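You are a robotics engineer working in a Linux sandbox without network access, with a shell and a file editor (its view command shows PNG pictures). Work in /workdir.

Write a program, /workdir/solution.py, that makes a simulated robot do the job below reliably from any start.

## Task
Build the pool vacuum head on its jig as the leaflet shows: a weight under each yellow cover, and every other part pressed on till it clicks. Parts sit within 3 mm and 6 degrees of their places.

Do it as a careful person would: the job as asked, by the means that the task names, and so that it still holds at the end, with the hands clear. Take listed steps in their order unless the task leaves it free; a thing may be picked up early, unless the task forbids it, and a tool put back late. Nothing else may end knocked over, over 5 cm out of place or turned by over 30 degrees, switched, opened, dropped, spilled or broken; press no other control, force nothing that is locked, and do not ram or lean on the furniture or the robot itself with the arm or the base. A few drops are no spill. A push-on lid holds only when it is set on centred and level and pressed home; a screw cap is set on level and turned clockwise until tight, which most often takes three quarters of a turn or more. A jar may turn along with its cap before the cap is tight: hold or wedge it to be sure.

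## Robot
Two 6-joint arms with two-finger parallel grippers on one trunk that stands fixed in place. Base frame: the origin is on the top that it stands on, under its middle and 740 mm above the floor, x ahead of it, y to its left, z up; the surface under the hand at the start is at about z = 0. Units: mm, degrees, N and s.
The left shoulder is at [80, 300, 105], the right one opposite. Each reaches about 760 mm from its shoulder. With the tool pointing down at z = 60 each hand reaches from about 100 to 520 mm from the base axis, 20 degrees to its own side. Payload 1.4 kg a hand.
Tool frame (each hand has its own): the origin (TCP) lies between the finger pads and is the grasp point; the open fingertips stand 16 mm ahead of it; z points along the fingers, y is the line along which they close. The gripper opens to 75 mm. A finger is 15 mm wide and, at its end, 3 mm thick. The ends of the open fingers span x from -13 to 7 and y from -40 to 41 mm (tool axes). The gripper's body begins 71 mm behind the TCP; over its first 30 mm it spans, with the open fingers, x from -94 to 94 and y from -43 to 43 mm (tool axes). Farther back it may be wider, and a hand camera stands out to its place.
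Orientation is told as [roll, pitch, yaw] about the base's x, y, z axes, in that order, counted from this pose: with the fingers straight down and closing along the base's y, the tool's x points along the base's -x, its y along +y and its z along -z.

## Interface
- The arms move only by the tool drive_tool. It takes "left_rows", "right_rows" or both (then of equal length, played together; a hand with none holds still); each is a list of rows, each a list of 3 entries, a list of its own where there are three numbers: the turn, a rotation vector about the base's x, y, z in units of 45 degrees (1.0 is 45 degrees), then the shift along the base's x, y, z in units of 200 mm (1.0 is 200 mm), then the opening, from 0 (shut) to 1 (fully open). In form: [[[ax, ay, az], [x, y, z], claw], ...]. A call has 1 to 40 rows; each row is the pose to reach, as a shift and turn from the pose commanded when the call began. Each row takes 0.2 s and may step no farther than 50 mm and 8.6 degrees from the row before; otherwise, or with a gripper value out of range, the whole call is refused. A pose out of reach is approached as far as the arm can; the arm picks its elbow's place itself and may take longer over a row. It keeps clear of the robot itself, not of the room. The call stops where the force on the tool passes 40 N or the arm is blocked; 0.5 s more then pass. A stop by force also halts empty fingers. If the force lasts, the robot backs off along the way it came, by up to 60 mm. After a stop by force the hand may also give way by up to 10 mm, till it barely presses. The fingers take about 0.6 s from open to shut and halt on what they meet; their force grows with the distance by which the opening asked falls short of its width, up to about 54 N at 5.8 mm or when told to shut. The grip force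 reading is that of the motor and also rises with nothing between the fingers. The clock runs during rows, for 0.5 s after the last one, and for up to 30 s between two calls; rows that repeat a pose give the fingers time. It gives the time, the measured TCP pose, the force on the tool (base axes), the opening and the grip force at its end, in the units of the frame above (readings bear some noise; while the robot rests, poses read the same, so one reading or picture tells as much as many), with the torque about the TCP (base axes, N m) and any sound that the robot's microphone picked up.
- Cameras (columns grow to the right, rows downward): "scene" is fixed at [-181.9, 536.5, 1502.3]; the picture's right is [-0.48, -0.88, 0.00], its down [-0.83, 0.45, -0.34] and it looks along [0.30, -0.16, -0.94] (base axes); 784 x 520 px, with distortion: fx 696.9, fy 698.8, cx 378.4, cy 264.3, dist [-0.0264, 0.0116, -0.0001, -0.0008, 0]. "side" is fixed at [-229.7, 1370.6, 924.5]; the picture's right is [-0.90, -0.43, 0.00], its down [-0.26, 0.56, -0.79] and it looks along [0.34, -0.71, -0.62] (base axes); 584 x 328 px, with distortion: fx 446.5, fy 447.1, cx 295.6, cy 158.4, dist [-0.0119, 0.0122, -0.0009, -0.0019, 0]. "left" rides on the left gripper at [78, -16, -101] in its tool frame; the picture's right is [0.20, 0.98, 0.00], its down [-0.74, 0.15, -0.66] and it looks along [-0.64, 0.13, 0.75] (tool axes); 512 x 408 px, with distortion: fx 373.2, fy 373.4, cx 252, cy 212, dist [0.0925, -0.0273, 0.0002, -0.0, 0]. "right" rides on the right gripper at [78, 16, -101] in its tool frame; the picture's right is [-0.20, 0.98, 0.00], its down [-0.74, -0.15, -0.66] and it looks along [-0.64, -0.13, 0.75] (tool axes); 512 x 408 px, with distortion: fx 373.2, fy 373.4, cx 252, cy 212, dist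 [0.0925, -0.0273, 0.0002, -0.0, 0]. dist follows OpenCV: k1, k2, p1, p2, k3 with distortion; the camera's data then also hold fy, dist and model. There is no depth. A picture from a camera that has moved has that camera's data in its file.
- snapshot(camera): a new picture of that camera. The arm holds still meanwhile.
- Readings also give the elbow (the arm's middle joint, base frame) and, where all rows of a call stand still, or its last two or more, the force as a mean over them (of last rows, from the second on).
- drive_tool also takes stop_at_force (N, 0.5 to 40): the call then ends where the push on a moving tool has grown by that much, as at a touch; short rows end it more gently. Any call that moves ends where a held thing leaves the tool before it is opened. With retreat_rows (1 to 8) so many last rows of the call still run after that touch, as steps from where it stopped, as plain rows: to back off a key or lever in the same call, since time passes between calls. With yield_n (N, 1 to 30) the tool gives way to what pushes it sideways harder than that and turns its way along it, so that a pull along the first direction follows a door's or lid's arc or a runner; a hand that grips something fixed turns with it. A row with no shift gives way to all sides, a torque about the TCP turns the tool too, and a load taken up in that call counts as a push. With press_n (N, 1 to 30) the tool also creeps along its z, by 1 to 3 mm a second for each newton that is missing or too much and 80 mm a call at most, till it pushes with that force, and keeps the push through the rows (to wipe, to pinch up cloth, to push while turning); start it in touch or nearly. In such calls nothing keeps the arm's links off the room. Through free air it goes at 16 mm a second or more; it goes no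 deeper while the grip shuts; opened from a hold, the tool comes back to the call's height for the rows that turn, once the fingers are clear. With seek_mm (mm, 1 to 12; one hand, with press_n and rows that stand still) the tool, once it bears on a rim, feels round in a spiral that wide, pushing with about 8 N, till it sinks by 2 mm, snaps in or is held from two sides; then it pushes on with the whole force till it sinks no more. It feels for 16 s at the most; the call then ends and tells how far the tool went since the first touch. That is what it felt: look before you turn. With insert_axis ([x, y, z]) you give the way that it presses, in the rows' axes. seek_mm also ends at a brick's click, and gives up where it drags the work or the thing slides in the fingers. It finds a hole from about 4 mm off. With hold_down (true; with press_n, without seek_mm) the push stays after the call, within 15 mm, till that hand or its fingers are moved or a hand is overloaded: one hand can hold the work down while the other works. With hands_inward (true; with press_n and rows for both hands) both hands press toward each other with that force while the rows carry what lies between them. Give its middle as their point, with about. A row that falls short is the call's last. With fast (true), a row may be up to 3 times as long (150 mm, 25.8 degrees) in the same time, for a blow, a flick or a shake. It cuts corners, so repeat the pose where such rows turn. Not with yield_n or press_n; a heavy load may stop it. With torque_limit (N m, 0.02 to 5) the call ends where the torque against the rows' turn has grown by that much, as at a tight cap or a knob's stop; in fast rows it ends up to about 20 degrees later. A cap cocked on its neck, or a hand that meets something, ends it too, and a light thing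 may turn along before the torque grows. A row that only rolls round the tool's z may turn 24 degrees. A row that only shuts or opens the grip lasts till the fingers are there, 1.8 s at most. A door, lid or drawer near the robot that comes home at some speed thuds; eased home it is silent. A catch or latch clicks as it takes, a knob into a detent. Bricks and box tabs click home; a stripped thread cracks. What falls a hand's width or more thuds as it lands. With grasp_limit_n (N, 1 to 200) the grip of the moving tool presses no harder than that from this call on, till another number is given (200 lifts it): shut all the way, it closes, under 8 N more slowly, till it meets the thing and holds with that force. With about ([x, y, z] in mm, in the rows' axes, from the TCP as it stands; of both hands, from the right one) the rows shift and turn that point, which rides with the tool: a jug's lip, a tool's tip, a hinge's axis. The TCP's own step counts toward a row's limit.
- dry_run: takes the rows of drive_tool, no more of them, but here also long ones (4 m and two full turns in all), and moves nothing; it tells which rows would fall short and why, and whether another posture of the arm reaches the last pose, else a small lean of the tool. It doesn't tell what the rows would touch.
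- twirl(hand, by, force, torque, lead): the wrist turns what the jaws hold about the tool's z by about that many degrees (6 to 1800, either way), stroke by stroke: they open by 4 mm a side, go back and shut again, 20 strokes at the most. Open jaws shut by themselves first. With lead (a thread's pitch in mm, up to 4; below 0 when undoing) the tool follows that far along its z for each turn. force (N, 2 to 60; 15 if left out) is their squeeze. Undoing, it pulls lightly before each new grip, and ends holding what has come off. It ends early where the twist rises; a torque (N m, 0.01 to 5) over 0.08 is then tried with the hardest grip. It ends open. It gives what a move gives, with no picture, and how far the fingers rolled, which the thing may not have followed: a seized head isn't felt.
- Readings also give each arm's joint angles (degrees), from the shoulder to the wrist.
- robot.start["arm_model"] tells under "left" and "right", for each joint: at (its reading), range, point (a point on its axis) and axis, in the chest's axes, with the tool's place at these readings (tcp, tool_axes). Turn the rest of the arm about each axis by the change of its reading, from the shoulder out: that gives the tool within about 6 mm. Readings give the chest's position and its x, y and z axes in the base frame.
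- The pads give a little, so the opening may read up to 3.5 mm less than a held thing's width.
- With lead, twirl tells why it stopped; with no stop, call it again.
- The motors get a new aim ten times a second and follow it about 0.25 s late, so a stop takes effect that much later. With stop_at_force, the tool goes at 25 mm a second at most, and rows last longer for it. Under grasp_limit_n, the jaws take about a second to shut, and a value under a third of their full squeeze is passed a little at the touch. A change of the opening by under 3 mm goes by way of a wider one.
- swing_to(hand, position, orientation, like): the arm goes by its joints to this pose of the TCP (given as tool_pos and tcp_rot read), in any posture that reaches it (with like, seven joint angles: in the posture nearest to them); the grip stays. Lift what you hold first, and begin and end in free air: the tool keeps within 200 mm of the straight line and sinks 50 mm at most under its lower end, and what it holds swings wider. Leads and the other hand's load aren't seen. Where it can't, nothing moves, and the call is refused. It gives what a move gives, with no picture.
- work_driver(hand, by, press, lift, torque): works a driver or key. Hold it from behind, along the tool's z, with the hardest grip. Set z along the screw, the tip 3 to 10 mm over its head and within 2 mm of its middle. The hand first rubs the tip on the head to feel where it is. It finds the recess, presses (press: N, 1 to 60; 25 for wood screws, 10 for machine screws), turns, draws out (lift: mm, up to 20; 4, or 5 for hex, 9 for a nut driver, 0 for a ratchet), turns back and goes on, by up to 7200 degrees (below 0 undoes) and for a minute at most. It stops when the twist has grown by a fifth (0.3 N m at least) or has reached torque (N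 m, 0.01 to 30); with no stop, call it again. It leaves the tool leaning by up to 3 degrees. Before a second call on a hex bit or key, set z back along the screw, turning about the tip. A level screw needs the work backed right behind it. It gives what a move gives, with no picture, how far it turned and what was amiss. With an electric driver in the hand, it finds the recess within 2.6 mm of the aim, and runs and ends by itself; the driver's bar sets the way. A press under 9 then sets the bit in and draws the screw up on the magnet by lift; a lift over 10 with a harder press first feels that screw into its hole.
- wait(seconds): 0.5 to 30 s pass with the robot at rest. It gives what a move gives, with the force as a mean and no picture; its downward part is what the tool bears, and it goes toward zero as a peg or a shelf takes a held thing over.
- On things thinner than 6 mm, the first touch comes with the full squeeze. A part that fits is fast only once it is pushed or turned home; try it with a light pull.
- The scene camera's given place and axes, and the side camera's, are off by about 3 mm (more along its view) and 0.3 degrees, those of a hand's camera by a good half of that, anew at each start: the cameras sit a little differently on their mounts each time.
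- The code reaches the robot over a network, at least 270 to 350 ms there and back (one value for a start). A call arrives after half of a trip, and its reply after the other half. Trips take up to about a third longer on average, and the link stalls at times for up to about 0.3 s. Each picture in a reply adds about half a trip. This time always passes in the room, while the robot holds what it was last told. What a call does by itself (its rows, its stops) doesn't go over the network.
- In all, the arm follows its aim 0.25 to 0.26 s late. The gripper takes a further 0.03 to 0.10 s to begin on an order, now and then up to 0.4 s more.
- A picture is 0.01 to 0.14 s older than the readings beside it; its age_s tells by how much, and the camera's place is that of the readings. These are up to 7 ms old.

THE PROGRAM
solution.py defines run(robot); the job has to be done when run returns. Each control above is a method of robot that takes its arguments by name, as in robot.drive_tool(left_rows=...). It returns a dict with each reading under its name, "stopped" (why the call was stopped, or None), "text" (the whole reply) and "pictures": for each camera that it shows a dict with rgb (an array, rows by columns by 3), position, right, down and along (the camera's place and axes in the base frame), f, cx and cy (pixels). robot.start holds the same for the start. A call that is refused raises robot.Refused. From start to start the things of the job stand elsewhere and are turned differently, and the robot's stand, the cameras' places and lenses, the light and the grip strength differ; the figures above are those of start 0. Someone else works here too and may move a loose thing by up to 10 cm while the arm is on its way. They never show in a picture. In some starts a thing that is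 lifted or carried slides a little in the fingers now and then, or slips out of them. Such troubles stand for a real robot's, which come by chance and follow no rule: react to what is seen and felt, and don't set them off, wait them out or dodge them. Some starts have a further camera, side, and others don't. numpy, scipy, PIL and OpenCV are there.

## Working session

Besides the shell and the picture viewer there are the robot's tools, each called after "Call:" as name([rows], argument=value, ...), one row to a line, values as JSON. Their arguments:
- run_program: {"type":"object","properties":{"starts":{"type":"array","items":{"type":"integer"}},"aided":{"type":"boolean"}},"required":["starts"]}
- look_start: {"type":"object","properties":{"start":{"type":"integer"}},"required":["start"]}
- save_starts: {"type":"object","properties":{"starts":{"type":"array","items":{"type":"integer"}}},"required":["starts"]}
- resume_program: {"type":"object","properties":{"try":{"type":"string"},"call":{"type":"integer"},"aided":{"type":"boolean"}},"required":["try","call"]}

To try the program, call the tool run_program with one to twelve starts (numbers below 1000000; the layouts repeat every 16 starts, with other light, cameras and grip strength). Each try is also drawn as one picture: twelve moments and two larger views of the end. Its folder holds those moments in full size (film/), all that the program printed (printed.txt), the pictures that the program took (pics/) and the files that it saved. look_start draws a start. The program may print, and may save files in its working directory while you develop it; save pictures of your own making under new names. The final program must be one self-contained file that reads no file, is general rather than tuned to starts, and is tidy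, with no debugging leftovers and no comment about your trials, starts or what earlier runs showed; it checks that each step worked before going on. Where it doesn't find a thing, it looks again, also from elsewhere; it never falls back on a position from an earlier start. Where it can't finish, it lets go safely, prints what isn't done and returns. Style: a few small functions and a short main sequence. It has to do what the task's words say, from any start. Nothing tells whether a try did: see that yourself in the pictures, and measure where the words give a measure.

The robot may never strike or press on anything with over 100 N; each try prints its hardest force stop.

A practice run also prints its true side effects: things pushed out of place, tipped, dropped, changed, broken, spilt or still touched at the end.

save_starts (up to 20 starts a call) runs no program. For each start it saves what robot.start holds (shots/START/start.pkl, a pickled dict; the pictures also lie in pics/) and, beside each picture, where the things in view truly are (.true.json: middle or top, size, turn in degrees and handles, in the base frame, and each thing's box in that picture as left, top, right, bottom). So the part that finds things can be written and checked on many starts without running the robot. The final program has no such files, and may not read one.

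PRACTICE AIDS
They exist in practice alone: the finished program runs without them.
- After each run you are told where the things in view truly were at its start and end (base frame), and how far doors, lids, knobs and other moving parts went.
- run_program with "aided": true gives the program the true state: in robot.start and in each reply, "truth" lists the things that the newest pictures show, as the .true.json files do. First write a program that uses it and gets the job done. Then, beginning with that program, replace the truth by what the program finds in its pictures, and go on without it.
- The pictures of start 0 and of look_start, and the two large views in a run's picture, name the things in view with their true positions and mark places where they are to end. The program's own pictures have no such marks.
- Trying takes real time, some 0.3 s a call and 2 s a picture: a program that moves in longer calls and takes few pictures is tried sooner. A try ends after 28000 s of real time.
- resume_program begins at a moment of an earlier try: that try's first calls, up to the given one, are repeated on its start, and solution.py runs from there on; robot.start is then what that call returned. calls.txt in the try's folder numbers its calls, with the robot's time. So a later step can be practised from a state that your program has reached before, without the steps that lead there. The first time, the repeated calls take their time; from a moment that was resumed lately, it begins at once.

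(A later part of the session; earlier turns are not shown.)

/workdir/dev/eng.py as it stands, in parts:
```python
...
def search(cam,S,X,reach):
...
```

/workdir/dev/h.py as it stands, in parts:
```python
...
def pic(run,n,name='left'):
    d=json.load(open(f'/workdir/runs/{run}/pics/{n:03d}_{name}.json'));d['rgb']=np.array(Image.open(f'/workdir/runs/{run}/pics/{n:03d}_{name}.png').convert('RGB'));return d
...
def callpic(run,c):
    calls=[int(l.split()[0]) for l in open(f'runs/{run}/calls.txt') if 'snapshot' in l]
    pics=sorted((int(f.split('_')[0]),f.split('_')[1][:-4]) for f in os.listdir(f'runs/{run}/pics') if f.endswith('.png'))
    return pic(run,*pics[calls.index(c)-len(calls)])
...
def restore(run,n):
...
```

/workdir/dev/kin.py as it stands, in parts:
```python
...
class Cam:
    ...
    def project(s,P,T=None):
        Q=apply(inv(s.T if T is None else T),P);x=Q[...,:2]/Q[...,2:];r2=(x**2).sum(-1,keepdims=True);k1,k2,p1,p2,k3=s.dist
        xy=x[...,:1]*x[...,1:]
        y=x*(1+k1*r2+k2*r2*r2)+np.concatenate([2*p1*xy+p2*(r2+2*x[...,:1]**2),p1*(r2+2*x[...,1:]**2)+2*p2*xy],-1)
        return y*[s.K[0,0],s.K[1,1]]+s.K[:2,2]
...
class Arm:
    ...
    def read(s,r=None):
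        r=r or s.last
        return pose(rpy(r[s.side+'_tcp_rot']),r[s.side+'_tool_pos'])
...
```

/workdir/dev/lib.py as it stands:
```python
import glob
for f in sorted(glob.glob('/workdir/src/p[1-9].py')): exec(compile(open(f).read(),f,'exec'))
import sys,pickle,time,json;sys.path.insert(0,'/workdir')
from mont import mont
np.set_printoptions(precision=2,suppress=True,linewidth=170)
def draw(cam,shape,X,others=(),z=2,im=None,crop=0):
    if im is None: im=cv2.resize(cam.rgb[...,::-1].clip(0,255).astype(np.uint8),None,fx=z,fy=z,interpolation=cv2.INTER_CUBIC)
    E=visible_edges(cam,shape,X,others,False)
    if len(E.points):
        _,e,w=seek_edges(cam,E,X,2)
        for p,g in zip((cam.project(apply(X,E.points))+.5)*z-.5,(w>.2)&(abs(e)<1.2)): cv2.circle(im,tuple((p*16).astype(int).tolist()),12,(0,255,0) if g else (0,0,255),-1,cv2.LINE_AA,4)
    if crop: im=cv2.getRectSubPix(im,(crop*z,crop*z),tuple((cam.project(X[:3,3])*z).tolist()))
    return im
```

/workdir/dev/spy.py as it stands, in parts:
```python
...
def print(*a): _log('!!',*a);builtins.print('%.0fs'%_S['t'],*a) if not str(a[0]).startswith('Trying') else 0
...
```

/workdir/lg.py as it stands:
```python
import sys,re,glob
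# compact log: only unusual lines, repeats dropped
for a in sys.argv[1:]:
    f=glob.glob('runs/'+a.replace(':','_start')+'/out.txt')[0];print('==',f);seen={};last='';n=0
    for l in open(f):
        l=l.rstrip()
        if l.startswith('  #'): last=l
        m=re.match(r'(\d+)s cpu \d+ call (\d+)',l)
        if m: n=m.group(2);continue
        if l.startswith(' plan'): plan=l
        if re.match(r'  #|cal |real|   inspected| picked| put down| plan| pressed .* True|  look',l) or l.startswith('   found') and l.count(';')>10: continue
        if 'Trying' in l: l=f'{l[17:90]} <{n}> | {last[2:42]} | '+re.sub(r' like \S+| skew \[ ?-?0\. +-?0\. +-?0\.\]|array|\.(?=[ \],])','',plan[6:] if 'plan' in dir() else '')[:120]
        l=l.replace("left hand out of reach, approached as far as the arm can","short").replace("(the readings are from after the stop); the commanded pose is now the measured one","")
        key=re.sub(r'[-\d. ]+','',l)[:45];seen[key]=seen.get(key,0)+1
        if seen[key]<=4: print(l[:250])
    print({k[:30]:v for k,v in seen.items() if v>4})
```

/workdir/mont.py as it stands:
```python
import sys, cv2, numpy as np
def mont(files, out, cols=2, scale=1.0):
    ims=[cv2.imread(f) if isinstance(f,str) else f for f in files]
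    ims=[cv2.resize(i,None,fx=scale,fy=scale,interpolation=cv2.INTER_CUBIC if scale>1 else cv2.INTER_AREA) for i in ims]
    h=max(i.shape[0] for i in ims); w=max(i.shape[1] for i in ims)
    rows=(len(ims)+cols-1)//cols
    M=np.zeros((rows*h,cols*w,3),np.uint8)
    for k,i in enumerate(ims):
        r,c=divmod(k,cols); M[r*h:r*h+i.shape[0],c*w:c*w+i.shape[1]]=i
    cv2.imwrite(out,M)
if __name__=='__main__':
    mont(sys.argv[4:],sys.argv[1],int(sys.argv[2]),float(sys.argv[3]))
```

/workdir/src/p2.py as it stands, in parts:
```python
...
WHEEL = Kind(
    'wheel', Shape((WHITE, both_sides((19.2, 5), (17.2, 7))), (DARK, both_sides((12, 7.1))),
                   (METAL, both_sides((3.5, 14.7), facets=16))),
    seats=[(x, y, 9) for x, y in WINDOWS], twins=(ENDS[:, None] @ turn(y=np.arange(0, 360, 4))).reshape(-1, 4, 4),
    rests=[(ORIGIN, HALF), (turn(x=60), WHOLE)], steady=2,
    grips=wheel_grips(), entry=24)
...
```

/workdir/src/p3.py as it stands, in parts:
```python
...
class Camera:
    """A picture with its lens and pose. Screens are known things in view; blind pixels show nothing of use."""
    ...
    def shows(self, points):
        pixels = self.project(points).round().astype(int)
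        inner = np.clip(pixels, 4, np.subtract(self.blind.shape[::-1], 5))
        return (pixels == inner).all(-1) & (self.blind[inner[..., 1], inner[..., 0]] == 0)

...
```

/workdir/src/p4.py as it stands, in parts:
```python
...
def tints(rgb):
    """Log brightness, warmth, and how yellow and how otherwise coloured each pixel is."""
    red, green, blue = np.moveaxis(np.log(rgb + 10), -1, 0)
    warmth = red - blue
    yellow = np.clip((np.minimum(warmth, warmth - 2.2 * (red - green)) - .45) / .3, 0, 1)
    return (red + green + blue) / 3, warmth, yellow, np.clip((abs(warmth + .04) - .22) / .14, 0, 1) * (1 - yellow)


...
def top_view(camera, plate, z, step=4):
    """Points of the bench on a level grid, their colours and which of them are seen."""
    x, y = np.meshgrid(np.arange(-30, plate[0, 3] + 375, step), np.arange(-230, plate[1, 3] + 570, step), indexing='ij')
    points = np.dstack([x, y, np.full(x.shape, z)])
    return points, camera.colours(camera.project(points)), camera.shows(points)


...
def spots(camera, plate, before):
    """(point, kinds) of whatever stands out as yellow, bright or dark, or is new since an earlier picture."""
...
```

```bash
cd /workdir; python lg.py 038:189 | head -40; ls runs/038_start189 | head -30; grep -n "found" runs/038_start189/out.txt | head -12 | cut -c1-400
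```

```text
== runs/038_start189/out.txt
 pressed weight False [-2.  -0.9  5. ] lead [-1.  -0.6 -1.2] lags 0.5 1.2 1.5 1.9 2.1 W
 pressed weight False [-2.1 -0.4  3.2] lead [-1.2  0.5 -2. ] lags 0.3 1.3 1.0 1.5 1.4 2.5 W
the cover is not where it was seen. <203> | #205 m_cov 0.00/4 [ 0. -0.  0.] [ 0.  0. | cover at [354  56   9] cost 1 w 42 q [ 44  35  83  63  90 -39] stop None
   found cov [291   4   9] 1.12;
  dry 607 5 left hand would fall short: row 5 (row 5: the arm would meet the robot's body; short by 45.0 mm and 0.0 degrees; no clear posture reaches the last pose from here)
  dry 608 5 left hand would fall short: row 4, 5 (row 4: the arm would meet the robot's body; short by 3.0 mm and 0.0 degrees; no clear posture reaches the last pose from here)
  dry 609 7 left hand would fall short: row 7 (row 7: the arm would meet the robot's body; short by 40.0 mm and 0.0 degrees; no clear posture reaches the last pose from here)
  dry 610 11 left hand would fall short: row 10, 11 (row 10: the arm would meet the robot's body; short by 13.0 mm and 2.0 degrees; no clear posture reaches the last pose from here)
  dry 611 7 left hand would fall short: row 7 (row 7: the arm would meet the robot's body; short by 30.0 mm and 0.0 degrees; no clear posture reaches the last pose from here)
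  dry 612 6 every row is in reach
  dry 615 5 every row is in reach
no wheel found. <731> | #659 seat (0.79 0.80) 0.79/2 [-0.1 -0.   | wheel at [339  90  18] cost 2 w 14 q [38 26 91 61 90 -7] stop None
no wheel found. <780> | #659 seat (0.79 0.80) 0.79/2 [-0.1 -0.   | wheel at [339  90  18] cost 2 w 14 q [38 26 91 61 90 -7] stop None
no wheel found. <830> | #659 seat (0.79 0.80) 0.79/2 [-0.1 -0.   | wheel at [339  90  18] cost 2 w 14 q [38 26 91 61 90 -7] stop None
no wheel found. <879> | #659 seat (0.79 0.80) 0.79/2 [-0.1 -0.   | wheel at [339  90  18] cost 2 w 14 q [38 26 91 61 90 -7] stop None
!! Not fitted: 1 x wheel, 1 x hose cuff, 1 x handle.
{'nowheelfound<>|#seat()/[|wheel': 30}
b0027.pkl
b0063.pkl
b0113.pkl
b0164.pkl
b0203.pkl
b0205.pkl
b0212.pkl
b0244.pkl
b0276.pkl
b0306.pkl
b0340.pkl
b0384.pkl
b0427.pkl
b0470.pkl
b0512.pkl
b0556.pkl
b0604.pkl
b0606.pkl
b0645.pkl
b0731.pkl
b0780.pkl
b0830.pkl
b0879.pkl
b0928.pkl
b0977.pkl
b1026.pkl
b1075.pkl
b1124.pkl
b1173.pkl
b1222.pkl
1:   found cov [176   6   9] 0.88; cov [417 -91   9] 0.88; cov [354  56   9] 0.86; cov [422 234   9] 0.83; hos [415 336  34] 0.60; wei [474   0   7] 0.76; whe [526 575  19] 0.73; whe [433 458  19] 0.72; wei [165 -71   7] 0.72; wei [267  42   7] 0.68; wei [430 124   7] 0.68; han [471 749  68] 0.64; whe [320 870  19] 0.62; whe [357 577  19] 0.62; whe [165 680  19] 0.61; whe [263 567  19] 0.56; whe [
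53:   found cov [291   4   9] 1.12;
164:!! Trying again: no wheel found.
166:!! Trying again: no wheel found.
169:!! Trying again: no wheel found.
171:!! Trying again: no wheel found.
173:!! Trying again: no wheel found.
175:!! Trying again: no wheel found.
177:!! Trying again: no wheel found.
179:!! Trying again: no wheel found.
181:!! Trying again: no wheel found.
183:!! Trying again: no wheel found.
```

```bash
cd /workdir; head -120 runs/038_start179/out.txt | cut -c1-220
```

```text
   found cov [419  96   9] 0.91; wei [229  28   7] 0.90; cov [527  45   9] 0.90; hos [414 453  33] 0.68; wei [143  60   7] 0.88; cov [404 -73   9] 0.87; wei [336  95   7] 0.85; wei [197 -77   7] 0.82; cov [408 227   9] 0
  look x2 moved 1.5 0.2
cal 0.65 0.70 0.62 0.68 0.69 0.70 0.68 0.67 [-16.16  -3.68   0.88  -0.24  -0.3   -0.26] [ 0.   -0.1  -0.11 -3.13  2.3   1.76]
   found whe [542 752  15] 0.94;
  #24 m_han 0.57/12 [-6.1  3.  -1.3] [-1.7  0.3  0.5]
   inspected handle [495. 696.  13.] q [-47.  25.  87.  31.  75. 104.]
60s cpu 17 call 24 survey [0, 0, 0, 0, 0] seated 0
 plan wheel at [542. 752.  15.] like 0.94 cost 103 w 38 skew [0. 0. 0.] q [-39.  62.  46.  28. 119.  57.] stop (array([ 80., 589.,  19.]), array([0., 0., 1.]))
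  #26 m_whe 0.88/4 [-2.9  4.6 -3.7] [ -2.3   3.2 -14.8]
   inspected wheel [539. 756.  11.] q [-44.  46.  62.  34.  87. 107.]
 picked None gap 74.8
!! Trying again: the wheel cannot be taken as it lies.
   found whe [536 759  15] 0.95;
80s cpu 26 call 29 survey [0, 0, 0, 0, 0] seated 0
 plan wheel at [536. 759.  15.] like 0.95 cost 40 w 38 skew [0. 0. 0.] q [-39.  61.  49.  23. 119.  44.] stop (array([ 80., 589.,  19.]), array([0., 0., 1.]))
  #31 m_whe 0.90/4 [-2.9  5.7 -3.7] [0.2 0.7 4.7]
   inspected wheel [533. 764.  11.] q [-45.  46.  62.  34.  88. 107.]
 picked None gap 74.8
!! Trying again: the wheel cannot be taken as it lies.
   found whe [533 765  15] 0.96;
101s cpu 34 call 34 survey [0, 0, 0, 0, 0] seated 0
 plan wheel at [533. 765.  15.] like 0.96 cost 43 w 38 skew [0. 0. 0.] q [-39.  62.  47.  24. 119.  44.] stop (array([ 80., 589.,  19.]), array([0., 0., 1.]))
  #36 m_whe 0.90/4 [-3.9  6.4 -3.3] [ 0.9 -0.6  1. ]
   inspected wheel [529. 772.  11.] q [-46.  47.  60.  35.  88. 107.]
 picked None gap 74.8
!! Trying again: the wheel cannot be taken as it lies.
   found whe [529 772  15] 0.95;
123s cpu 42 call 39 survey [0, 0, 0, 0, 0] seated 0
 plan wheel at [529. 772.  15.] like 0.95 cost 48 w 38 skew [0. 0. 0.] q [-40.  63.  46.  24. 119.  44.] stop (array([ 80., 589.,  19.]), array([0., 0., 1.]))
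  #41 m_whe 0.90/4 [-4.1  6.2 -3.2] [ 0.5 -0.   1.5]
   inspected wheel [525. 778.  11.] q [-46.  47.  60.  35.  88. 107.]
 picked None gap 74.8
!! Trying again: the wheel cannot be taken as it lies.
   found whe [525 777  15] 0.95;
145s cpu 51 call 44 survey [0, 0, 0, 0, 0] seated 0
 plan wheel at [525. 777.  15.] like 0.95 cost 87 w 38 skew [0. 0. 0.] q [-42.  57.  60.  10. 112.  38.] stop (array([ 80., 589.,  19.]), array([0., 0., 1.]))
  #46 m_whe 0.91/4 [-3.1  6.4 -3.3] [-0.   1.   3.3]
   inspected wheel [522. 784.  11.] q [-47.  47.  59.  35.  88. 108.]
 picked None gap 74.8
!! Trying again: the wheel cannot be taken as it lies.
   found whe [522 784  15] 0.93;
167s cpu 59 call 49 survey [0, 0, 0, 0, 0] seated 0
 plan wheel at [522. 784.  15.] like 0.93 cost 87 w 38 skew [0. 0. 0.] q [-43.  58.  59.  10. 112.  38.] stop (array([ 80., 589.,  19.]), array([0., 0., 1.]))
  #51 m_whe 0.90/4 [-4.5  6.9 -3.1] [ 2.6 -3.6 -7.6]
   inspected wheel [517. 791.  12.] q [-47.  48.  57.  36.  88. 108.]
 picked None gap 74.8
!! Trying again: the wheel cannot be taken as it lies.
   found whe [517 791  15] 0.96;
188s cpu 68 call 54 survey [0, 0, 0, 0, 0] seated 0
 plan wheel at [517. 791.  15.] like 0.96 cost 88 w 38 skew [0. 0. 0.] q [-44.  58.  58.  11. 112.  38.] stop (array([ 80., 589.,  19.]), array([0., 0., 1.]))
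  #56 m_whe 0.92/4 [-3.   5.4 -3.3] [ 0.7 -0.2 -0.7]
   inspected wheel [514. 797.  11.] q [-48.  49.  56.  37.  88. 108.]
 picked None gap 74.8
!! Trying again: the wheel cannot be taken as it lies.
   found whe [513 797  15] 0.97;
211s cpu 77 call 59 survey [0, 0, 0, 0, 0] seated 0
 plan wheel at [513. 797.  15.] like 0.97 cost 88 w 38 skew [0. 0. 0.] q [-44.  59.  57.  11. 111.  38.] stop (array([ 80., 589.,  19.]), array([0., 0., 1.]))
  #61 m_whe 0.91/4 [-3.3  6.6 -3.2] [ 0.6 -0.2 -1. ]
   inspected wheel [509. 804.  11.] q [-48.  49.  57.  37.  88. 107.]
 picked None gap 74.8
!! Trying again: the wheel cannot be taken as it lies.
   found whe [509 804  15] 0.97;
233s cpu 85 call 64 survey [0, 0, 0, 0, 0] seated 0
 plan wheel at [509. 804.  15.] like 0.97 cost 88 w 38 skew [0. 0. 0.] q [-49.  56.  63.   3.  97.  32.] stop (array([ 80., 589.,  19.]), array([0., 0., 1.]))
  #66 m_whe 0.90/4 [-3.2  5.5 -3.9] [-1.3  3.3  5.3]
   inspected wheel [506. 810.  11.] q [-54.  43.  77.  13.  74. 104.]
 picked None gap 74.8
!! Trying again: the wheel cannot be taken as it lies.
   found whe [506 810  15] 0.96;
254s cpu 93 call 69 survey [0, 0, 0, 0, 0] seated 0
 plan wheel at [523. 560.  15.] like 0.68 cost 40 w 38 skew [ 0. -0.  0.] q [-38.  44.  72.  36.  65.   2.] stop (array([ 80., 589.,  19.]), array([0., 0., 1.]))
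  #71 m_whe 0.69/4 [-0.5 -0.8 -1.3] [-1.   5.1  0.6]
   inspected wheel [522. 560.  13.] q [-36.  12. 104.  28.  74. 103.]
  #75 m_whe 0.70/5 [ 0.6  1.8 -0.6] [ 0.   0.9 -1. ]
 picked wheel at [523. 561.  13.] like 0.68 cost 40 w 38 skew [ 0. -0.  0.] q [-37.  50.  59.  48.  67.   1.] stop (array([ 80., 589.,  19.]), array([0., 0., 1.])) gap 36.5
  #85 held (0.73 0.74) 0.73/2 [0.8 0.1 0.3] [0.  0.2 0.3]
 put down lags -0.1 -0.3 0.0 0.5 0.6 2.0 0.6 -1.1
   found whe [496 826  15] 0.94;
314s cpu 109 call 96 survey [0, 0, 0, 0, 0] seated 0
 plan weight at [336.  95.   7.] like 0.85 cost 1 w 28 skew [ 0. -0.  0.] q [ 38.  28.  93.  59.  90. -13.] stop None
  #99 m_wei 0.56/4 [ 1.7 -2.8 -2.1] [-0.5  0.1  1.5]
  #102 m_wei 0.50/9 [-0.1 -0.8 -0.1] [-0.  -0.1  0. ]
 picked weight at [338.  92.   5.] like 0.85 cost 1 w 28 skew [ 0. -0.  0.] q [ 38.  29.  92.  58.  90. -12.] stop None gap 27.4
  #110 seat (0.49 0.79) 0.79/28 [-0.6 -0.   1.3] [0.5 3.6 0.6] 0.71/1 [0.3 0.2 0.1] [-0.2 -0.1  0. ]
  #112 seat (0.61 0.66) 0.61/2 [0.  0.  0.2] [ 0.1 -0.2 -0.1] 0.69/1 [ 0.2 -0.1  0.2] [-0.  -0.3  0.1]
 pressed weight True [ 0.1 -0.8 -0.6] lead [ 0.7 -0.3 -0.8] lags 0.1 0.6 1.0 0.7 -0.7 0.2 0.4 1.7 2.2 W
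  #126 check 0.83/1 [-1.   0.7  2.1] [-0.3  1.9  0.2] 0.68/1 [0.5 0.4 0.4] [-0.1 -0.2 -0.1]
   found whe [487 844  15] 0.94;
372s cpu 117 call 128 survey [0, 0, 0, 0, 0] seated 1
 plan weight at [229.  28.   7.] like 0.90 cost 1 w 28 skew [-0. -0.  0.] q [ 65.  19. 106.  55.  90. -58.] stop None
  #131 m_wei 0.76/4 [-0.8 -2.6 -0.1] [-0.6  0.1 -4.2]
  #134 m_wei 0.61/5 [ 0.2  0.3 -0.1] [0.2 0.2 0. ]
 picked weight at [229.  26.   7.] like 0.90 cost 2 w 28 skew [-0. -0.  0.] q [ 65.  19. 106.  55.  90. -62.] stop None gap 27.8
  #140 seat (0.61 0.67) 0.61/2 [0. 0. 0.] [0.  0.1 0.2] 0.66/1 [ 0.2  0.9 -0. ] [-0.2 -0.1  0. ]
  #143 seat (0.60 0.60) 0.60/2 [-0.   0.1  0.2] [ 0.1 -0.2 -0. ] 0.61/1 [ 0.3  1.  -0.2] [-0.1 -0.1 -0. ]
 pressed weight True [-0.  -0.2 -1.5] lead [ 0.2  0.9 -0.1] lags -1.1 -0.7 -0.6 -0.0 0.4 0.5 0.0 0.2 1.5 2.4 W
  #158 check 0.86/1 [-0.8  0.8  2.3] [0.6 2.4 0.3] 0.61/1 [0.3 0.9 0.1] [-0.2 -0.1 -0. ]
   found whe [476 862  15] 0.96;
434s cpu 124 call 160 survey [0, 0, 0, 0, 0] seated 2
 plan weight at [197. -77.   7.] like 0.82 cost 2 w 28 skew [-0. -0.  0.] q [ 73.  40.  73.  66.  90. -28.] stop None
  #163 m_wei 0.76/4 [-0.6 -2.5  0.6] [-1.  -0.8 -7.1]
  #167 m_wei 0.70/5 [-0.8  0.  -0.2] [ 0.5  0.6 -0.1]
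 picked weight at [195. -80.   7.] like 0.82 cost 2 w 28 skew [-0. -0.  0.] q [ 74.  40.  75.  65.  90. -34.] stop None gap 27.5
  #173 seat (0.59 0.60) 0.59/2 [1.1 0.  0.2] [-0.   0.3  0. ] 0.63/1 [-0.1  1.2  0. ] [ 0.  -0.   0.2]
  #176 seat (0.67 0.67) 0.67/2 [0.1 0.  0.2] [-0.1 -0.2 -0.1] 0.66/1 [ 0.2  0.4 -0.3] [ 0.1 -0.1  0. ]
 pressed weight True [-0.2  0.4 -2. ] lead [-0.3  0.1 -0.1] lags 0.4 -0.2 0.5 -0.0 -1.2 -0.6 -0.3 -0.1 1.3 2.3 W
  #191 check 0.82/1 [-0.1  0.3  1.5] [0.8 1.2 0.1] 0.67/1 [0.4 0.9 0. ] [ 0.1 -0.1  0.2]
   found whe [465 881  15] 0.93;
495s cpu 131 call 193 survey [0, 0, 0, 0, 0] seated 3
 plan weight at [143.  60.   7.] like 0.88 cost 7 w 28 skew [-0. -0.  0.] q [ 67.  -5. 132.  41.  73. -55.] stop None
  #196 m_wei 0.84/4 [-1.8 -1.6  0.3] [-1.  -1.1 -5.8]
   inspected weight [141.  58.   7.] q [ 60.   4. 111.  70.  78. -22.]
  #199 m_wei 0.83/5 [1.3 0.9 0.7] [-0.5  1.2 -0. ]
 picked weight at [143.  59.   8.] like 0.88 cost 5 w 28 skew [-0. -0.  0.] q [ 61.  -4. 133.  50.  89. 112.] stop None gap 27.3
  #206 seat (0.67 0.69) 0.67/2 [-0.7  0.  -0.3] [0.1 0.3 0.1] 0.67/1 [ 0.1  0.7 -0.3] [-0.1 -0.3 -0.2]
  #208 seat (0.59 0.61) 0.59/2 [-0.8 -0.1  0. ] [ 0.  -0.3  0. ] 0.55/1 [-0.   1.8 -0.5] [ 0.  -0.4  0. ]
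 pressed weight False [ 0.6 -0.1  2.7] lead [ 0.4 -0.1  0.2] lags -0.4 -0.5 0.1 0.3 0.6 1.6 2.5 W
  #218 seat (0.63 0.64) 0.63/2 [0.2 0.1 0.1] [ 0.1  0.1 -0.1] 0.60/1 [-0.2  0.5 -0.2] [-0.1 -0.3 -0.2]
  #220 seat (0.61 0.63) 0.61/2 [-0.   0.1  0. ] [ 0.1  0.1 -0. ] 0.54/1 [-0.3  1.  -0.3] [ 0.1 -0.4 -0.1]
 pressed weight True [-0.3 -0.6 -1.9] lead [-0.4 -0.1 -0.4] lags 1.2 0.7 0.2 -0.2 -0.6 -0.5 0.0 0.1 1.6 2.3 W
```

```bash
cd /workdir; sed -n 1p runs/038_start189/out.txt; grep -n "m_whe" runs/038_start179/out.txt | tail -22 | cut -c1-200; ls runs/038_start189/pics | head -8; sed -n 150,175p runs/038_start189/out.txt | cut -c1-200
```

```text
   found cov [176   6   9] 0.88; cov [417 -91   9] 0.88; cov [354  56   9] 0.86; cov [422 234   9] 0.83; hos [415 336  34] 0.60; wei [474   0   7] 0.76; whe [526 575  19] 0.73; whe [433 458  19] 0.72; wei [165 -71   7] 0.72; wei [267  42   7] 0.68; wei [430 124   7] 0.68; han [471 749  68] 0.64; whe [320 870  19] 0.62; whe [357 577  19] 0.62; whe [165 680  19] 0.61; whe [263 567  19] 0.56; whe [118 392  19] 0.53;
315:  #855 m_whe 0.77/4 [-1.6  1.3  0. ] [0.1 0.1 0.3]
321:  #864 m_whe 0.81/4 [ 1.6 -1.3 -0.1] [-0.2  0.   0.1]
327:  #873 m_whe 0.78/4 [-0.8  0.4  0. ] [-0.   0.1 -0. ]
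333:  #882 m_whe 0.76/4 [0.5 0.  0. ] [-0.   0.   0.1]
339:  #891 m_whe 0.78/4 [-0.3  0.2 -0.2] [-0.   0.  -0.1]
345:  #900 m_whe 0.80/4 [ 0.3 -0.2  0.2] [-0.1 -0.   0.2]
351:  #909 m_whe 0.81/4 [-0.2  0.3 -0.3] [0.1 0.1 0.2]
357:  #918 m_whe 0.78/4 [-0.2  0.   0. ] [-0.1 -0.1 -0.2]
363:  #927 m_whe 0.78/4 [ 0.7 -0.4  0.1] [-0.1  0.   0. ]
369:  #936 m_whe 0.81/4 [-0.4  0.1 -0.2] [0.1 0.  0.2]
375:  #945 m_whe 0.83/4 [-0.2  0.3  0. ] [ 0.  -0.1  0.1]
381:  #954 m_whe 0.80/4 [-0.3 -0.1  0. ] [-0.   0.  -0.1]
387:  #963 m_whe 0.76/4 [ 1.  -3.   2.4] [ 0.7 -1.4 -3.5]
393:  #972 m_whe 0.81/4 [-0.4  2.2 -1. ] [-0.1  0.3  0.6]
399:  #981 m_whe 0.79/4 [-0.   1.4 -1.9] [0.1 0.3 1.1]
405:  #990 m_whe 0.80/4 [-0.3  0.  -0.3] [ 1.  -1.3 -3.4]
411:  #999 m_whe 0.80/4 [-0.1 -0.1  0.2] [ 0.5 -0.7 -1.4]
417:  #1008 m_whe 0.80/4 [ 0.5  1.5 -1.6] [ 0.2 -0.  -0. ]
424:  #1018 m_whe 0.77/4 [-1.1 -1.7  2.3] [ 1.4 -1.9 -4.6]
430:  #1027 m_whe 0.82/4 [ 1.  -0.5 -0.4] [0.1 0.1 0.1]
436:  #1036 m_whe 0.79/4 [ 0.   0.  -0.1] [-0.1 -0.  -0.2]
442:  #1045 m_whe 0.76/4 [ 0.1 -0.1 -0.2] [ 0.1 -0.1  0. ]
000_left.json
000_left.png
000_right.json
000_right.png
000_scene.json
000_scene.png
000_side.json
000_side.png
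  dry 615 5 every row is in reach
  #619 m_whe 0.79/5 [ 0.1  0.1 -0.6] [0.3 0.1 0.3]
 picked wheel at [120. 393.  18.] like 0.53 cost 31 w 14 skew [-18.  -6.   0.] q [-47.   2. 131.  71.  88. -31.] stop (array([340.,  89.,  19.]), array([0., 0., 1.])) gap 13.4
  #628 held (0.37 0.87) 0.87/28 [-0.7  1.9 -1.3] [ 0.8 -3.6 -0. ]
 put down lags 0.1 0.6 0.5 0.8 0.4 1.0 1.4 1.9 0.7 0.2
1126s cpu 89 call 645 survey [0, 0, 1, 0, 0] seated 14
 plan wheel at [339.  90.  18.] like 1.00 cost 2 w 14 skew [ 0. -0.  0.] q [38. 26. 91. 61. 90. -7.] stop None
  #647 m_whe 0.72/4 [-0.   2.1  1.4] [17.1 17.6  0.4]
  #650 m_whe 0.77/5 [ 0.  -0.2  0.2] [ 0.  -0.1  0.2]
 picked wheel at [339.  92.  19.] like 1.00 cost 2 w 14 skew [ 0. -0.  0.] q [38. 28. 88. 64. 90. -7.] stop None gap 13.0
  #657 seat (0.74 0.80) 0.74/2 [0.2 0.1 0.1] [-0.3 -0.   0.2] 0.61/1 [ 0.7  0.5 -0.1] [0.2 0.  0.1]
  #659 seat (0.79 0.80) 0.79/2 [-0.1 -0.   0. ] [-0.3 -0.   0.2] 0.60/1 [ 0.7 -0.1 -0.4] [ 0.2  0.1 -0.1]
 pressed wheel True [-0.   0.5 -0.4] lead [-0.  -0.8 -0.8] lags 0.5 0.5 0.8 0.7 0.5 -0.0 0.7 0.5 0.4 0.1 -0.0 -0.2 -0.5 -0.3 0.2 0.2 1.2 -0.1 -0.2 0.3 0.1*
1270s cpu 98 call 731 survey [0, 0, 1, 0, 0] seated 15
!! Trying again: no wheel found.
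1365s cpu 103 call 780 survey [0, 0, 1, 0, 0] seated 15
!! Trying again: no wheel found.
  look x2 moved 1.6 0.2
1460s cpu 110 call 830 survey [0, 0, 1, 0, 0] seated 15
!! Trying again: no wheel found.
1555s cpu 115 call 879 survey [0, 0, 1, 0, 0] seated 15
!! Trying again: no wheel found.
1651s cpu 122 call 928 survey [0, 0, 1, 0, 0] seated 15
!! Trying again: no wheel found.
1747s cpu 129 call 977 survey [0, 0, 1, 0, 0] seated 15
!! Trying again: no wheel found.
```

View /workdir/runs/038_start189/pics/001_scene.png

```text
The path /workdir/runs/038_start189/pics/001_scene.png does not exist. Please provide a valid path.
```

```bash
cd /workdir; sed -n 285,330p runs/038_start179/out.txt | cut -c1-200; ls runs/038_start189/pics | grep scene | head -8; ls runs/038_start189 | grep -v "^[bf][0-9]"
```

```text
  #810 m_whe 0.77/4 [-0.3  0.3  0. ] [ 0.1 -0.1  0.5]
   inspected wheel [434. 938.   9.] q [-60.  51.  73.  -3.  87. 108.]
 plan wheel at [434. 938.   9.] like 0.95 cost inf w 14 skew [0. 0. 0.] q [-46.  83.  17.  71. 151. -12.] stop None
!! Trying again: no way to take a wheel to its seat.
1696s cpu 391 call 816 survey [0, 0, 1, 0, 0] seated 14
 plan wheel at [434. 938.   9.] like 0.95 cost inf w 14 skew [0. 0. 0.] q [-46.  83.  17.  71. 151. -12.] stop None
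  #819 m_whe 0.78/4 [ 0.5 -0.6 -0. ] [0.1 0.2 0.1]
   inspected wheel [434. 937.   9.] q [-60.  51.  73.  -4.  88. 108.]
 plan wheel at [434. 937.   9.] like 0.95 cost inf w 14 skew [0. 0. 0.] q [-46.  83.  17.  72. 151. -11.] stop None
!! Trying again: no way to take a wheel to its seat.
1748s cpu 419 call 825 survey [0, 0, 1, 0, 0] seated 14
 plan wheel at [434. 937.   9.] like 0.95 cost inf w 14 skew [0. 0. 0.] q [-46.  83.  17.  72. 151. -11.] stop None
  #828 m_whe 0.80/4 [ 0.3 -0.2  0.1] [-0.   0.   0.1]
   inspected wheel [435. 937.   9.] q [-60.  51.  73.  -3.  88. 107.]
 plan wheel at [435. 937.   9.] like 0.95 cost inf w 14 skew [0. 0. 0.] q [-46.  83.  17.  72. 151. -11.] stop None
!! Trying again: no way to take a wheel to its seat.
1802s cpu 448 call 834 survey [0, 0, 1, 0, 0] seated 14
 plan wheel at [435. 937.   9.] like 0.95 cost inf w 14 skew [0. 0. 0.] q [-46.  83.  17.  72. 151. -11.] stop None
  #837 m_whe 0.78/4 [-0.2 -0.   0.1] [-0.1 -0.   0. ]
   inspected wheel [434. 937.  10.] q [-60.  51.  73.  -3.  88. 108.]
 plan wheel at [434. 937.  10.] like 0.95 cost inf w 14 skew [0. 0. 0.] q [-46.  83.  17.  72. 151. -11.] stop None
!! Trying again: no way to take a wheel to its seat.
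1857s cpu 478 call 843 survey [0, 0, 1, 0, 0] seated 14
 plan wheel at [434. 937.  10.] like 0.95 cost inf w 14 skew [0. 0. 0.] q [-46.  83.  17.  72. 151. -11.] stop None
  #846 m_whe 0.78/4 [ 0.5 -3.7  2.8] [  4.6  -7.2 -17.1]
   inspected wheel [435. 937.  10.] q [-60.  51.  73.  -3.  88. 107.]
 plan wheel at [435. 937.  10.] like 0.95 cost inf w 14 skew [0. 0. 0.] q [-46.  83.  17.  72. 151. -11.] stop None
!! Trying again: no way to take a wheel to its seat.
1911s cpu 507 call 852 survey [0, 0, 1, 0, 0] seated 14
 plan wheel at [435. 937.  10.] like 0.95 cost inf w 14 skew [0. 0. 0.] q [-46.  83.  17.  72. 151. -11.] stop None
  #855 m_whe 0.77/4 [-1.6  1.3  0. ] [0.1 0.1 0.3]
   inspected wheel [433. 938.  10.] q [-60.  51.  73.  -3.  88. 108.]
 plan wheel at [433. 938.  10.] like 0.95 cost inf w 14 skew [0. 0. 0.] q [-46.  83.  17.  72. 151. -11.] stop None
!! Trying again: no way to take a wheel to its seat.
1965s cpu 536 call 861 survey [0, 0, 1, 0, 0] seated 14
 plan wheel at [433. 938.  10.] like 0.95 cost inf w 14 skew [0. 0. 0.] q [-46.  83.  17.  72. 151. -11.] stop None
  #864 m_whe 0.81/4 [ 1.6 -1.3 -0.1] [-0.2  0.   0.1]
   inspected wheel [435. 937.   9.] q [-60.  51.  73.  -3.  88. 107.]
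 plan wheel at [435. 937.   9.] like 0.95 cost inf w 14 skew [0. 0. 0.] q [-46.  83.  17.  73. 151. -10.] stop None
!! Trying again: no way to take a wheel to its seat.
2019s cpu 565 call 870 survey [0, 0, 1, 0, 0] seated 14
 plan wheel at [435. 937.   9.] like 0.95 cost inf w 14 skew [0. 0. 0.] q [-46.  83.  17.  73. 151. -10.] stop None
  #873 m_whe 0.78/4 [-0.8  0.4  0. ] [-0.   0.1 -0. ]
   inspected wheel [434. 937.  10.] q [-60.  51.  73.  -3.  88. 108.]
 plan wheel at [434. 937.  10.] like 0.95 cost inf w 14 skew [0. 0. 0.] q [-46.  83.  17.  73. 151. -10.] stop None
!! Trying again: no way to take a wheel to its seat.
000_scene.json
000_scene.png
004_scene.json
004_scene.png
027_scene.json
027_scene.png
031_scene.json
031_scene.png
calls.txt
film
film.png
out.txt
pics
printed.txt
solution.py
```

```bash
cd /workdir; cat > t71.py <<'E'
exec(open('dev/h.py').read())
from mont import mont
run='038_start189'
sc=[int(l.split()[0]) for l in open(f'runs/{run}/calls.txt') if 'scene' in l]
print(sc[:40])
ims=[]
for c in [sc[0]]+[c for c in sc if 660<c<740][:3]:
    p=callpic(run,c);cam=Camera(p)
    u=cam.project(np.array([66,492,19.]));print(c,u)
    im=p['rgb'][:,:,::-1].copy();cv2.circle(im,tuple(u.round().astype(int)),20,(0,0,255),1)
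    u=u.round().astype(int)
    ims.append(cv2.resize(im[u[1]-90:u[1]+90,u[0]-120:u[0]+120],None,fx=2,fy=2,interpolation=cv2.INTER_CUBIC))
mont(ims,'v/a.png',2,1)
E
python t71.py
```

```text
[]Traceback (most recent call last):
  File "/workdir/t71.py", line 7, in <module>
    for c in [sc[0]]+[c for c in sc if 660<c<740][:3]:
              ~~^^^
IndexError: list index out of range
```

View /workdir/v/a.png

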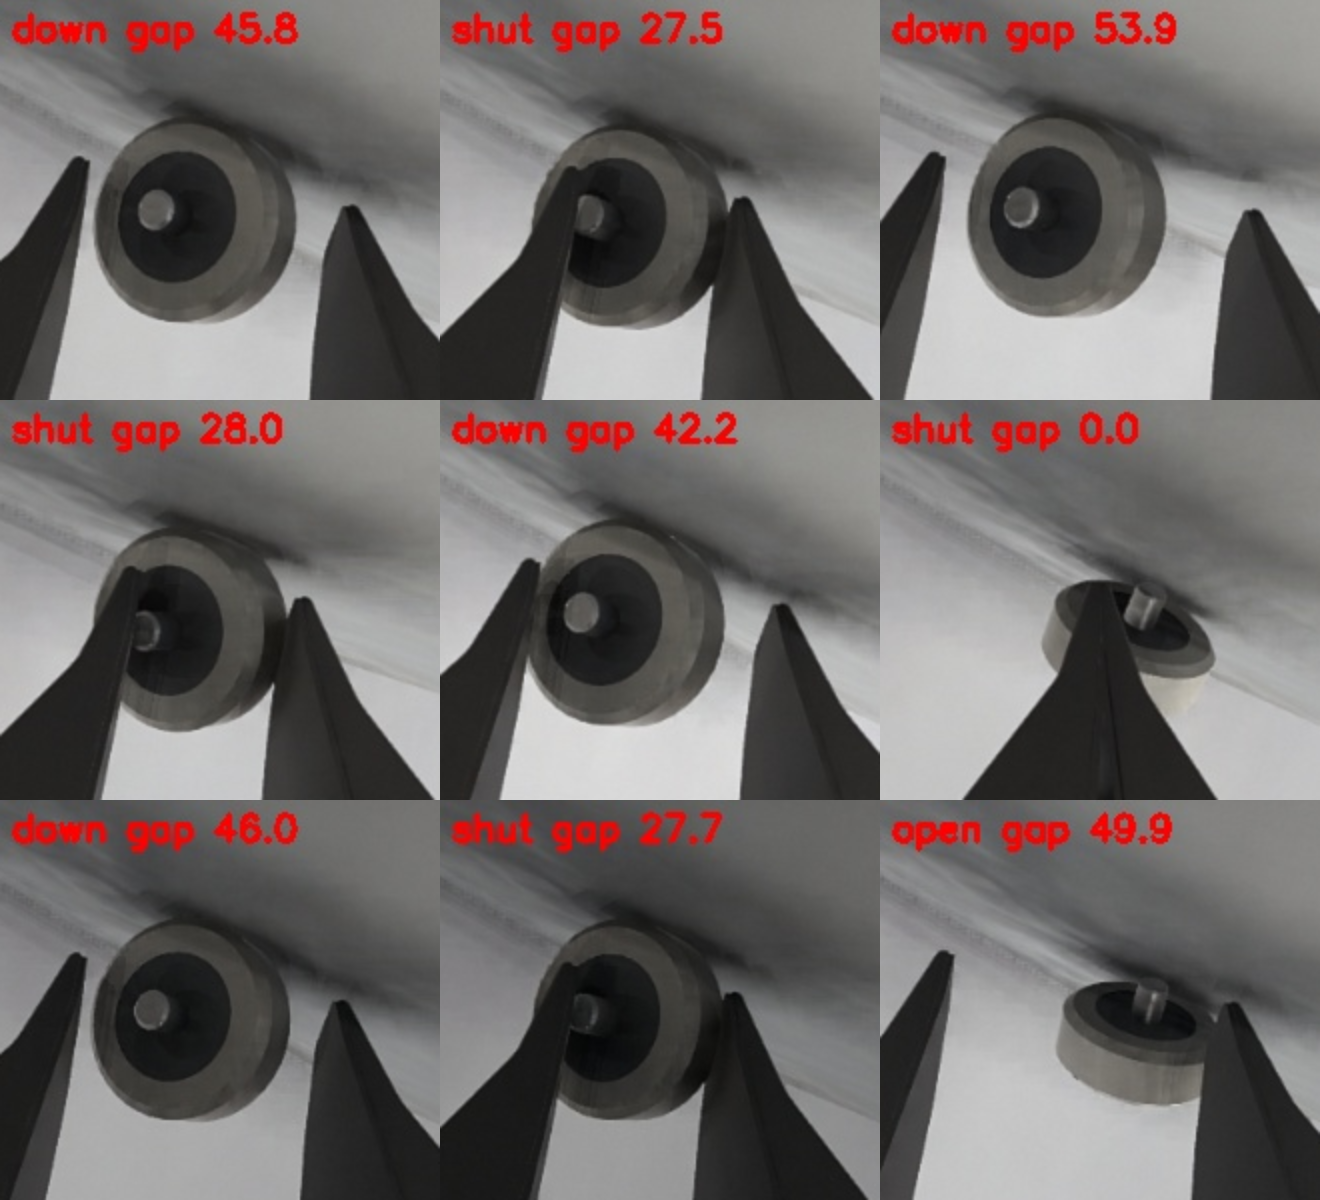

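```bash
cd /workdir; head -8 runs/038_start189/calls.txt; cat > t71.py <<'E'
exec(open('dev/h.py').read())
from mont import mont
run='038_start189'
sc=sorted(int(f.split('_')[0]) for f in os.listdir(f'runs/{run}/pics') if f.endswith('scene.png'))
print(sc)
ims=[]
for c in [sc[1],sc[2],sc[-2],sc[-1]]:
    p=pic(run,c,'scene');cam=Camera(p)
    u=cam.project(np.array([66,492,19.]));print(c,u)
    im=p['rgb'][:,:,::-1].copy();cv2.circle(im,tuple(u.round().astype(int)),20,(0,0,255),1)
    u=u.round().astype(int)
    ims.append(cv2.resize(im[u[1]-90:u[1]+90,u[0]-120:u[0]+120],None,fx=2,fy=2,interpolation=cv2.INTER_CUBIC))
mont(ims,'v/a.png',2,1)
E
python t71.py
```

```text
1 1.9 s drive_tool
2 7.4 s drive_tool
3 7.7 s snapshot
4 27.0 s drive_tool
5 27.4 s snapshot
6 31.5 s drive_tool
7 31.9 s snapshot
8 34.8 s drive_tool
[0, 4, 27, 31, 76, 80, 133, 136, 189, 192, 231, 234, 240, 243, 274, 277, 307, 310, 338, 341, 373, 376, 418, 421, 462, 465, 506, 509, 549, 552, 594, 597, 643, 646, 685, 688, 728, 731, 778, 781, 828, 831, 879, 882, 929, 932, 979, 982, 1028, 1031, 1077, 1080, 1126, 1129, 1175, 1178, 1224, 1227, 1273, 1276, 1322, 1325, 1371, 1374, 1420, 1423, 1469, 1472, 1518, 1521, 1567, 1570, 1616, 1619, 1665, 1668, 1714, 1717, 1763, 1766, 1812, 1815, 1861, 1864, 1910, 1913, 1959, 1962, 2008, 2011, 2057, 2060, 2106, 2109, 2155, 2158]
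4 [305.6  379.79]
27 [305.6  379.79]
2155 [305.6  379.79]
2158 [305.6  379.79]
```

View /workdir/v/a.png

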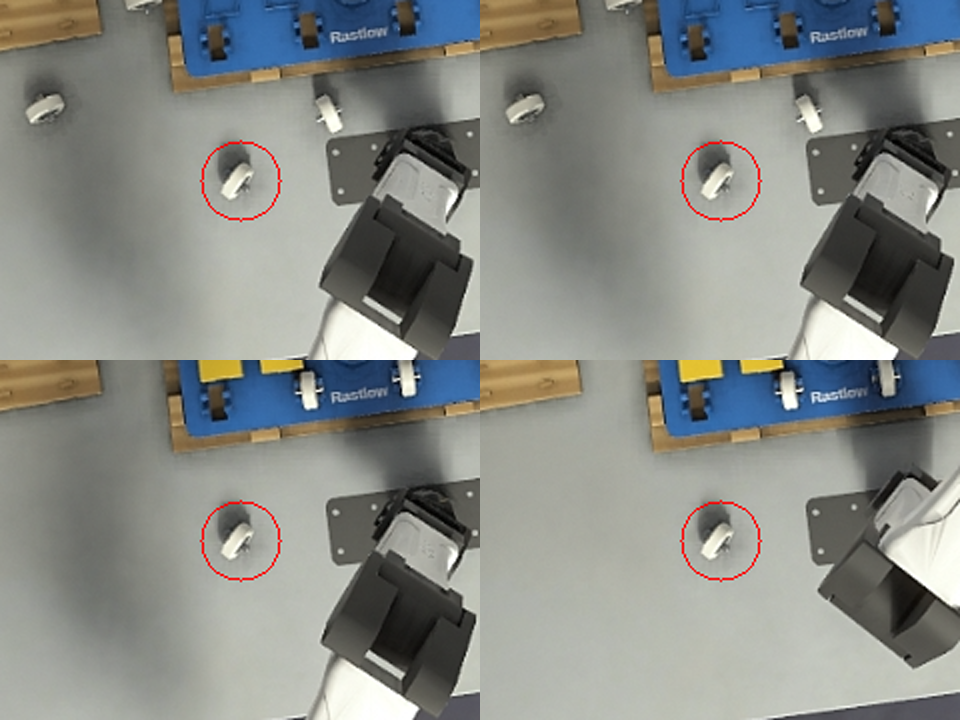

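```bash
cd /workdir; cat > t72.py <<'E'
exec(open('dev/h.py').read())
run='038_start189'
a,b=restore(run,780)
P=np.array([66,492,19.])
for c in (4,27,778,781):
    cam=Camera(pic(run,c,'scene'))
    sp=[(p.round(),[k.name for k in ks]) for p,ks in spots(cam,b.plate,None) if norm((p-P)[:2])<45]
    print(c,sp)
    print([(round(s,2),X[:3,3].round(),X[:3,1].round(2)) for s,X in search(cam,WHEEL,P,25,b.ground)[:3]])
    points, rgb, seen = top_view(cam, b.plate, 15)
    light, _, yellow, coloured = tints(rgb)
    i,j=np.unravel_index(norm(points-P,axis=2).argmin(),points.shape[:2])
    print((light[i-6:i+7,j-6:j+7]-cam.level).round(1)[::2,::2], coloured[i-3:i+4,j-3:j+4].max())
# sweep pictures
for c in range(782,828):
    try: p=pic(run,c)
    except Exception as e: continue
    cam=Camera(p)
    if cam.shows(P[None])[0]: print(c,cam.project(P).round(),norm(cam.eye-P).round())
E
python t72.py
```

```text
4 [(array([ 62., 502.,  15.]), ['wheel', 'hose cuff']), (array([ 86., 498.,  15.]), ['weight']), (array([ 86., 498.,  15.]), ['handle'])]
[(np.float32(0.38), array([ 66., 496.,  19.]), array([-0.75, -0.66,  0.  ])), (np.float32(0.37), array([ 66., 496.,  19.]), array([-0.55, -0.83,  0.  ])), (np.float32(0.31), array([ 57., 499.,  19.]), array([-0.32, -0.95,  0.  ]))]
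[[ 0.2  0.2  0.1  0.1  0.1  0.1  0.1]
 [ 0.2  0.1  0.1  0.   0.1  0.3  0.1]
 [ 0.1  0.1 -0.  -0.3  0.4  0.4  0.1]
 [ 0.1  0.1  0.1  0.3  0.4  0.3  0. ]
 [ 0.1  0.1  0.1  0.2  0.2 -0.6 -0.2]
 [ 0.2  0.1 -0.4 -0.3 -0.7 -0.6 -0.2]
 [ 0.2  0.1 -0.4 -0.6 -0.6 -0.5 -0.1]] 0.0
27 [(array([ 62., 502.,  15.]), ['wheel', 'hose cuff']), (array([ 86., 498.,  15.]), ['weight']), (array([ 86., 498.,  15.]), ['handle'])]
[(np.float32(0.38), array([ 66., 496.,  19.]), array([-0.75, -0.66,  0.  ])), (np.float32(0.37), array([ 66., 496.,  19.]), array([-0.55, -0.83,  0.  ])), (np.float32(0.31), array([ 57., 499.,  19.]), array([-0.32, -0.95,  0.  ]))]
[[ 0.2  0.2  0.1  0.1  0.1  0.1  0.1]
 [ 0.2  0.1  0.1  0.   0.2  0.4  0.1]
 [ 0.1  0.1 -0.  -0.3  0.4  0.4  0.1]
 [ 0.1  0.1  0.1  0.3  0.4  0.3  0. ]
 [ 0.1  0.1  0.1  0.2  0.2 -0.6 -0.1]
 [ 0.2  0.1 -0.4 -0.3 -0.7 -0.6 -0.2]
 [ 0.2  0.1 -0.4 -0.6 -0.6 -0.4 -0.1]] 0.0
778 [(array([ 62., 502.,  15.]), ['wheel', 'hose cuff']), (array([ 86., 498.,  15.]), ['weight']), (array([ 86., 498.,  15.]), ['handle'])]
[(np.float32(0.38), array([ 66., 496.,  19.]), array([-0.75, -0.66,  0.  ])), (np.float32(0.37), array([ 66., 496.,  19.]), array([-0.55, -0.83,  0.  ])), (np.float32(0.31), array([ 57., 499.,  19.]), array([-0.32, -0.95,  0.  ]))]
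[[ 0.2  0.2  0.1  0.1  0.1  0.1  0.1]
 [ 0.2  0.1  0.1  0.   0.1  0.3  0.1]
 [ 0.1  0.1 -0.  -0.3  0.4  0.4  0.1]
 [ 0.1  0.1  0.1  0.3  0.4  0.3  0. ]
 [ 0.1  0.1  0.1  0.2  0.2 -0.6 -0.2]
 [ 0.1  0.1 -0.4 -0.3 -0.7 -0.6 -0.2]
 [ 0.1  0.1 -0.4 -0.6 -0.6 -0.5 -0.1]] 0.0
781 [(array([ 62., 502.,  15.]), ['wheel', 'hose cuff']), (array([ 86., 498.,  15.]), ['weight']), (array([ 86., 498.,  15.]), ['handle'])]
[(np.float32(0.38), array([ 66., 496.,  19.]), array([-0.75, -0.66,  0.  ])), (np.float32(0.37), array([ 66., 496.,  19.]), array([-0.55, -0.83,  0.  ])), (np.float32(0.3), array([ 57., 499.,  19.]), array([-0.32, -0.95,  0.  ]))]
[[ 0.2  0.2  0.1  0.1  0.1  0.1  0.1]
 [ 0.1  0.1  0.1  0.   0.1  0.4  0.1]
 [ 0.1  0.1 -0.  -0.3  0.4  0.4  0.2]
 [ 0.1  0.1  0.1  0.3  0.4  0.3  0.1]
 [ 0.1  0.1  0.1  0.2  0.2 -0.6 -0.1]
 [ 0.1  0.1 -0.4 -0.3 -0.7 -0.6 -0.1]
 [ 0.1  0.1 -0.4 -0.6 -0.6 -0.5 -0. ]] 0.0
784 [319. 252.] 381.0
790 [340. 308.] 437.0
796 [389. 348.] 488.0
802 [457. 377.] 532.0
821 [333. 184.] 331.0
```

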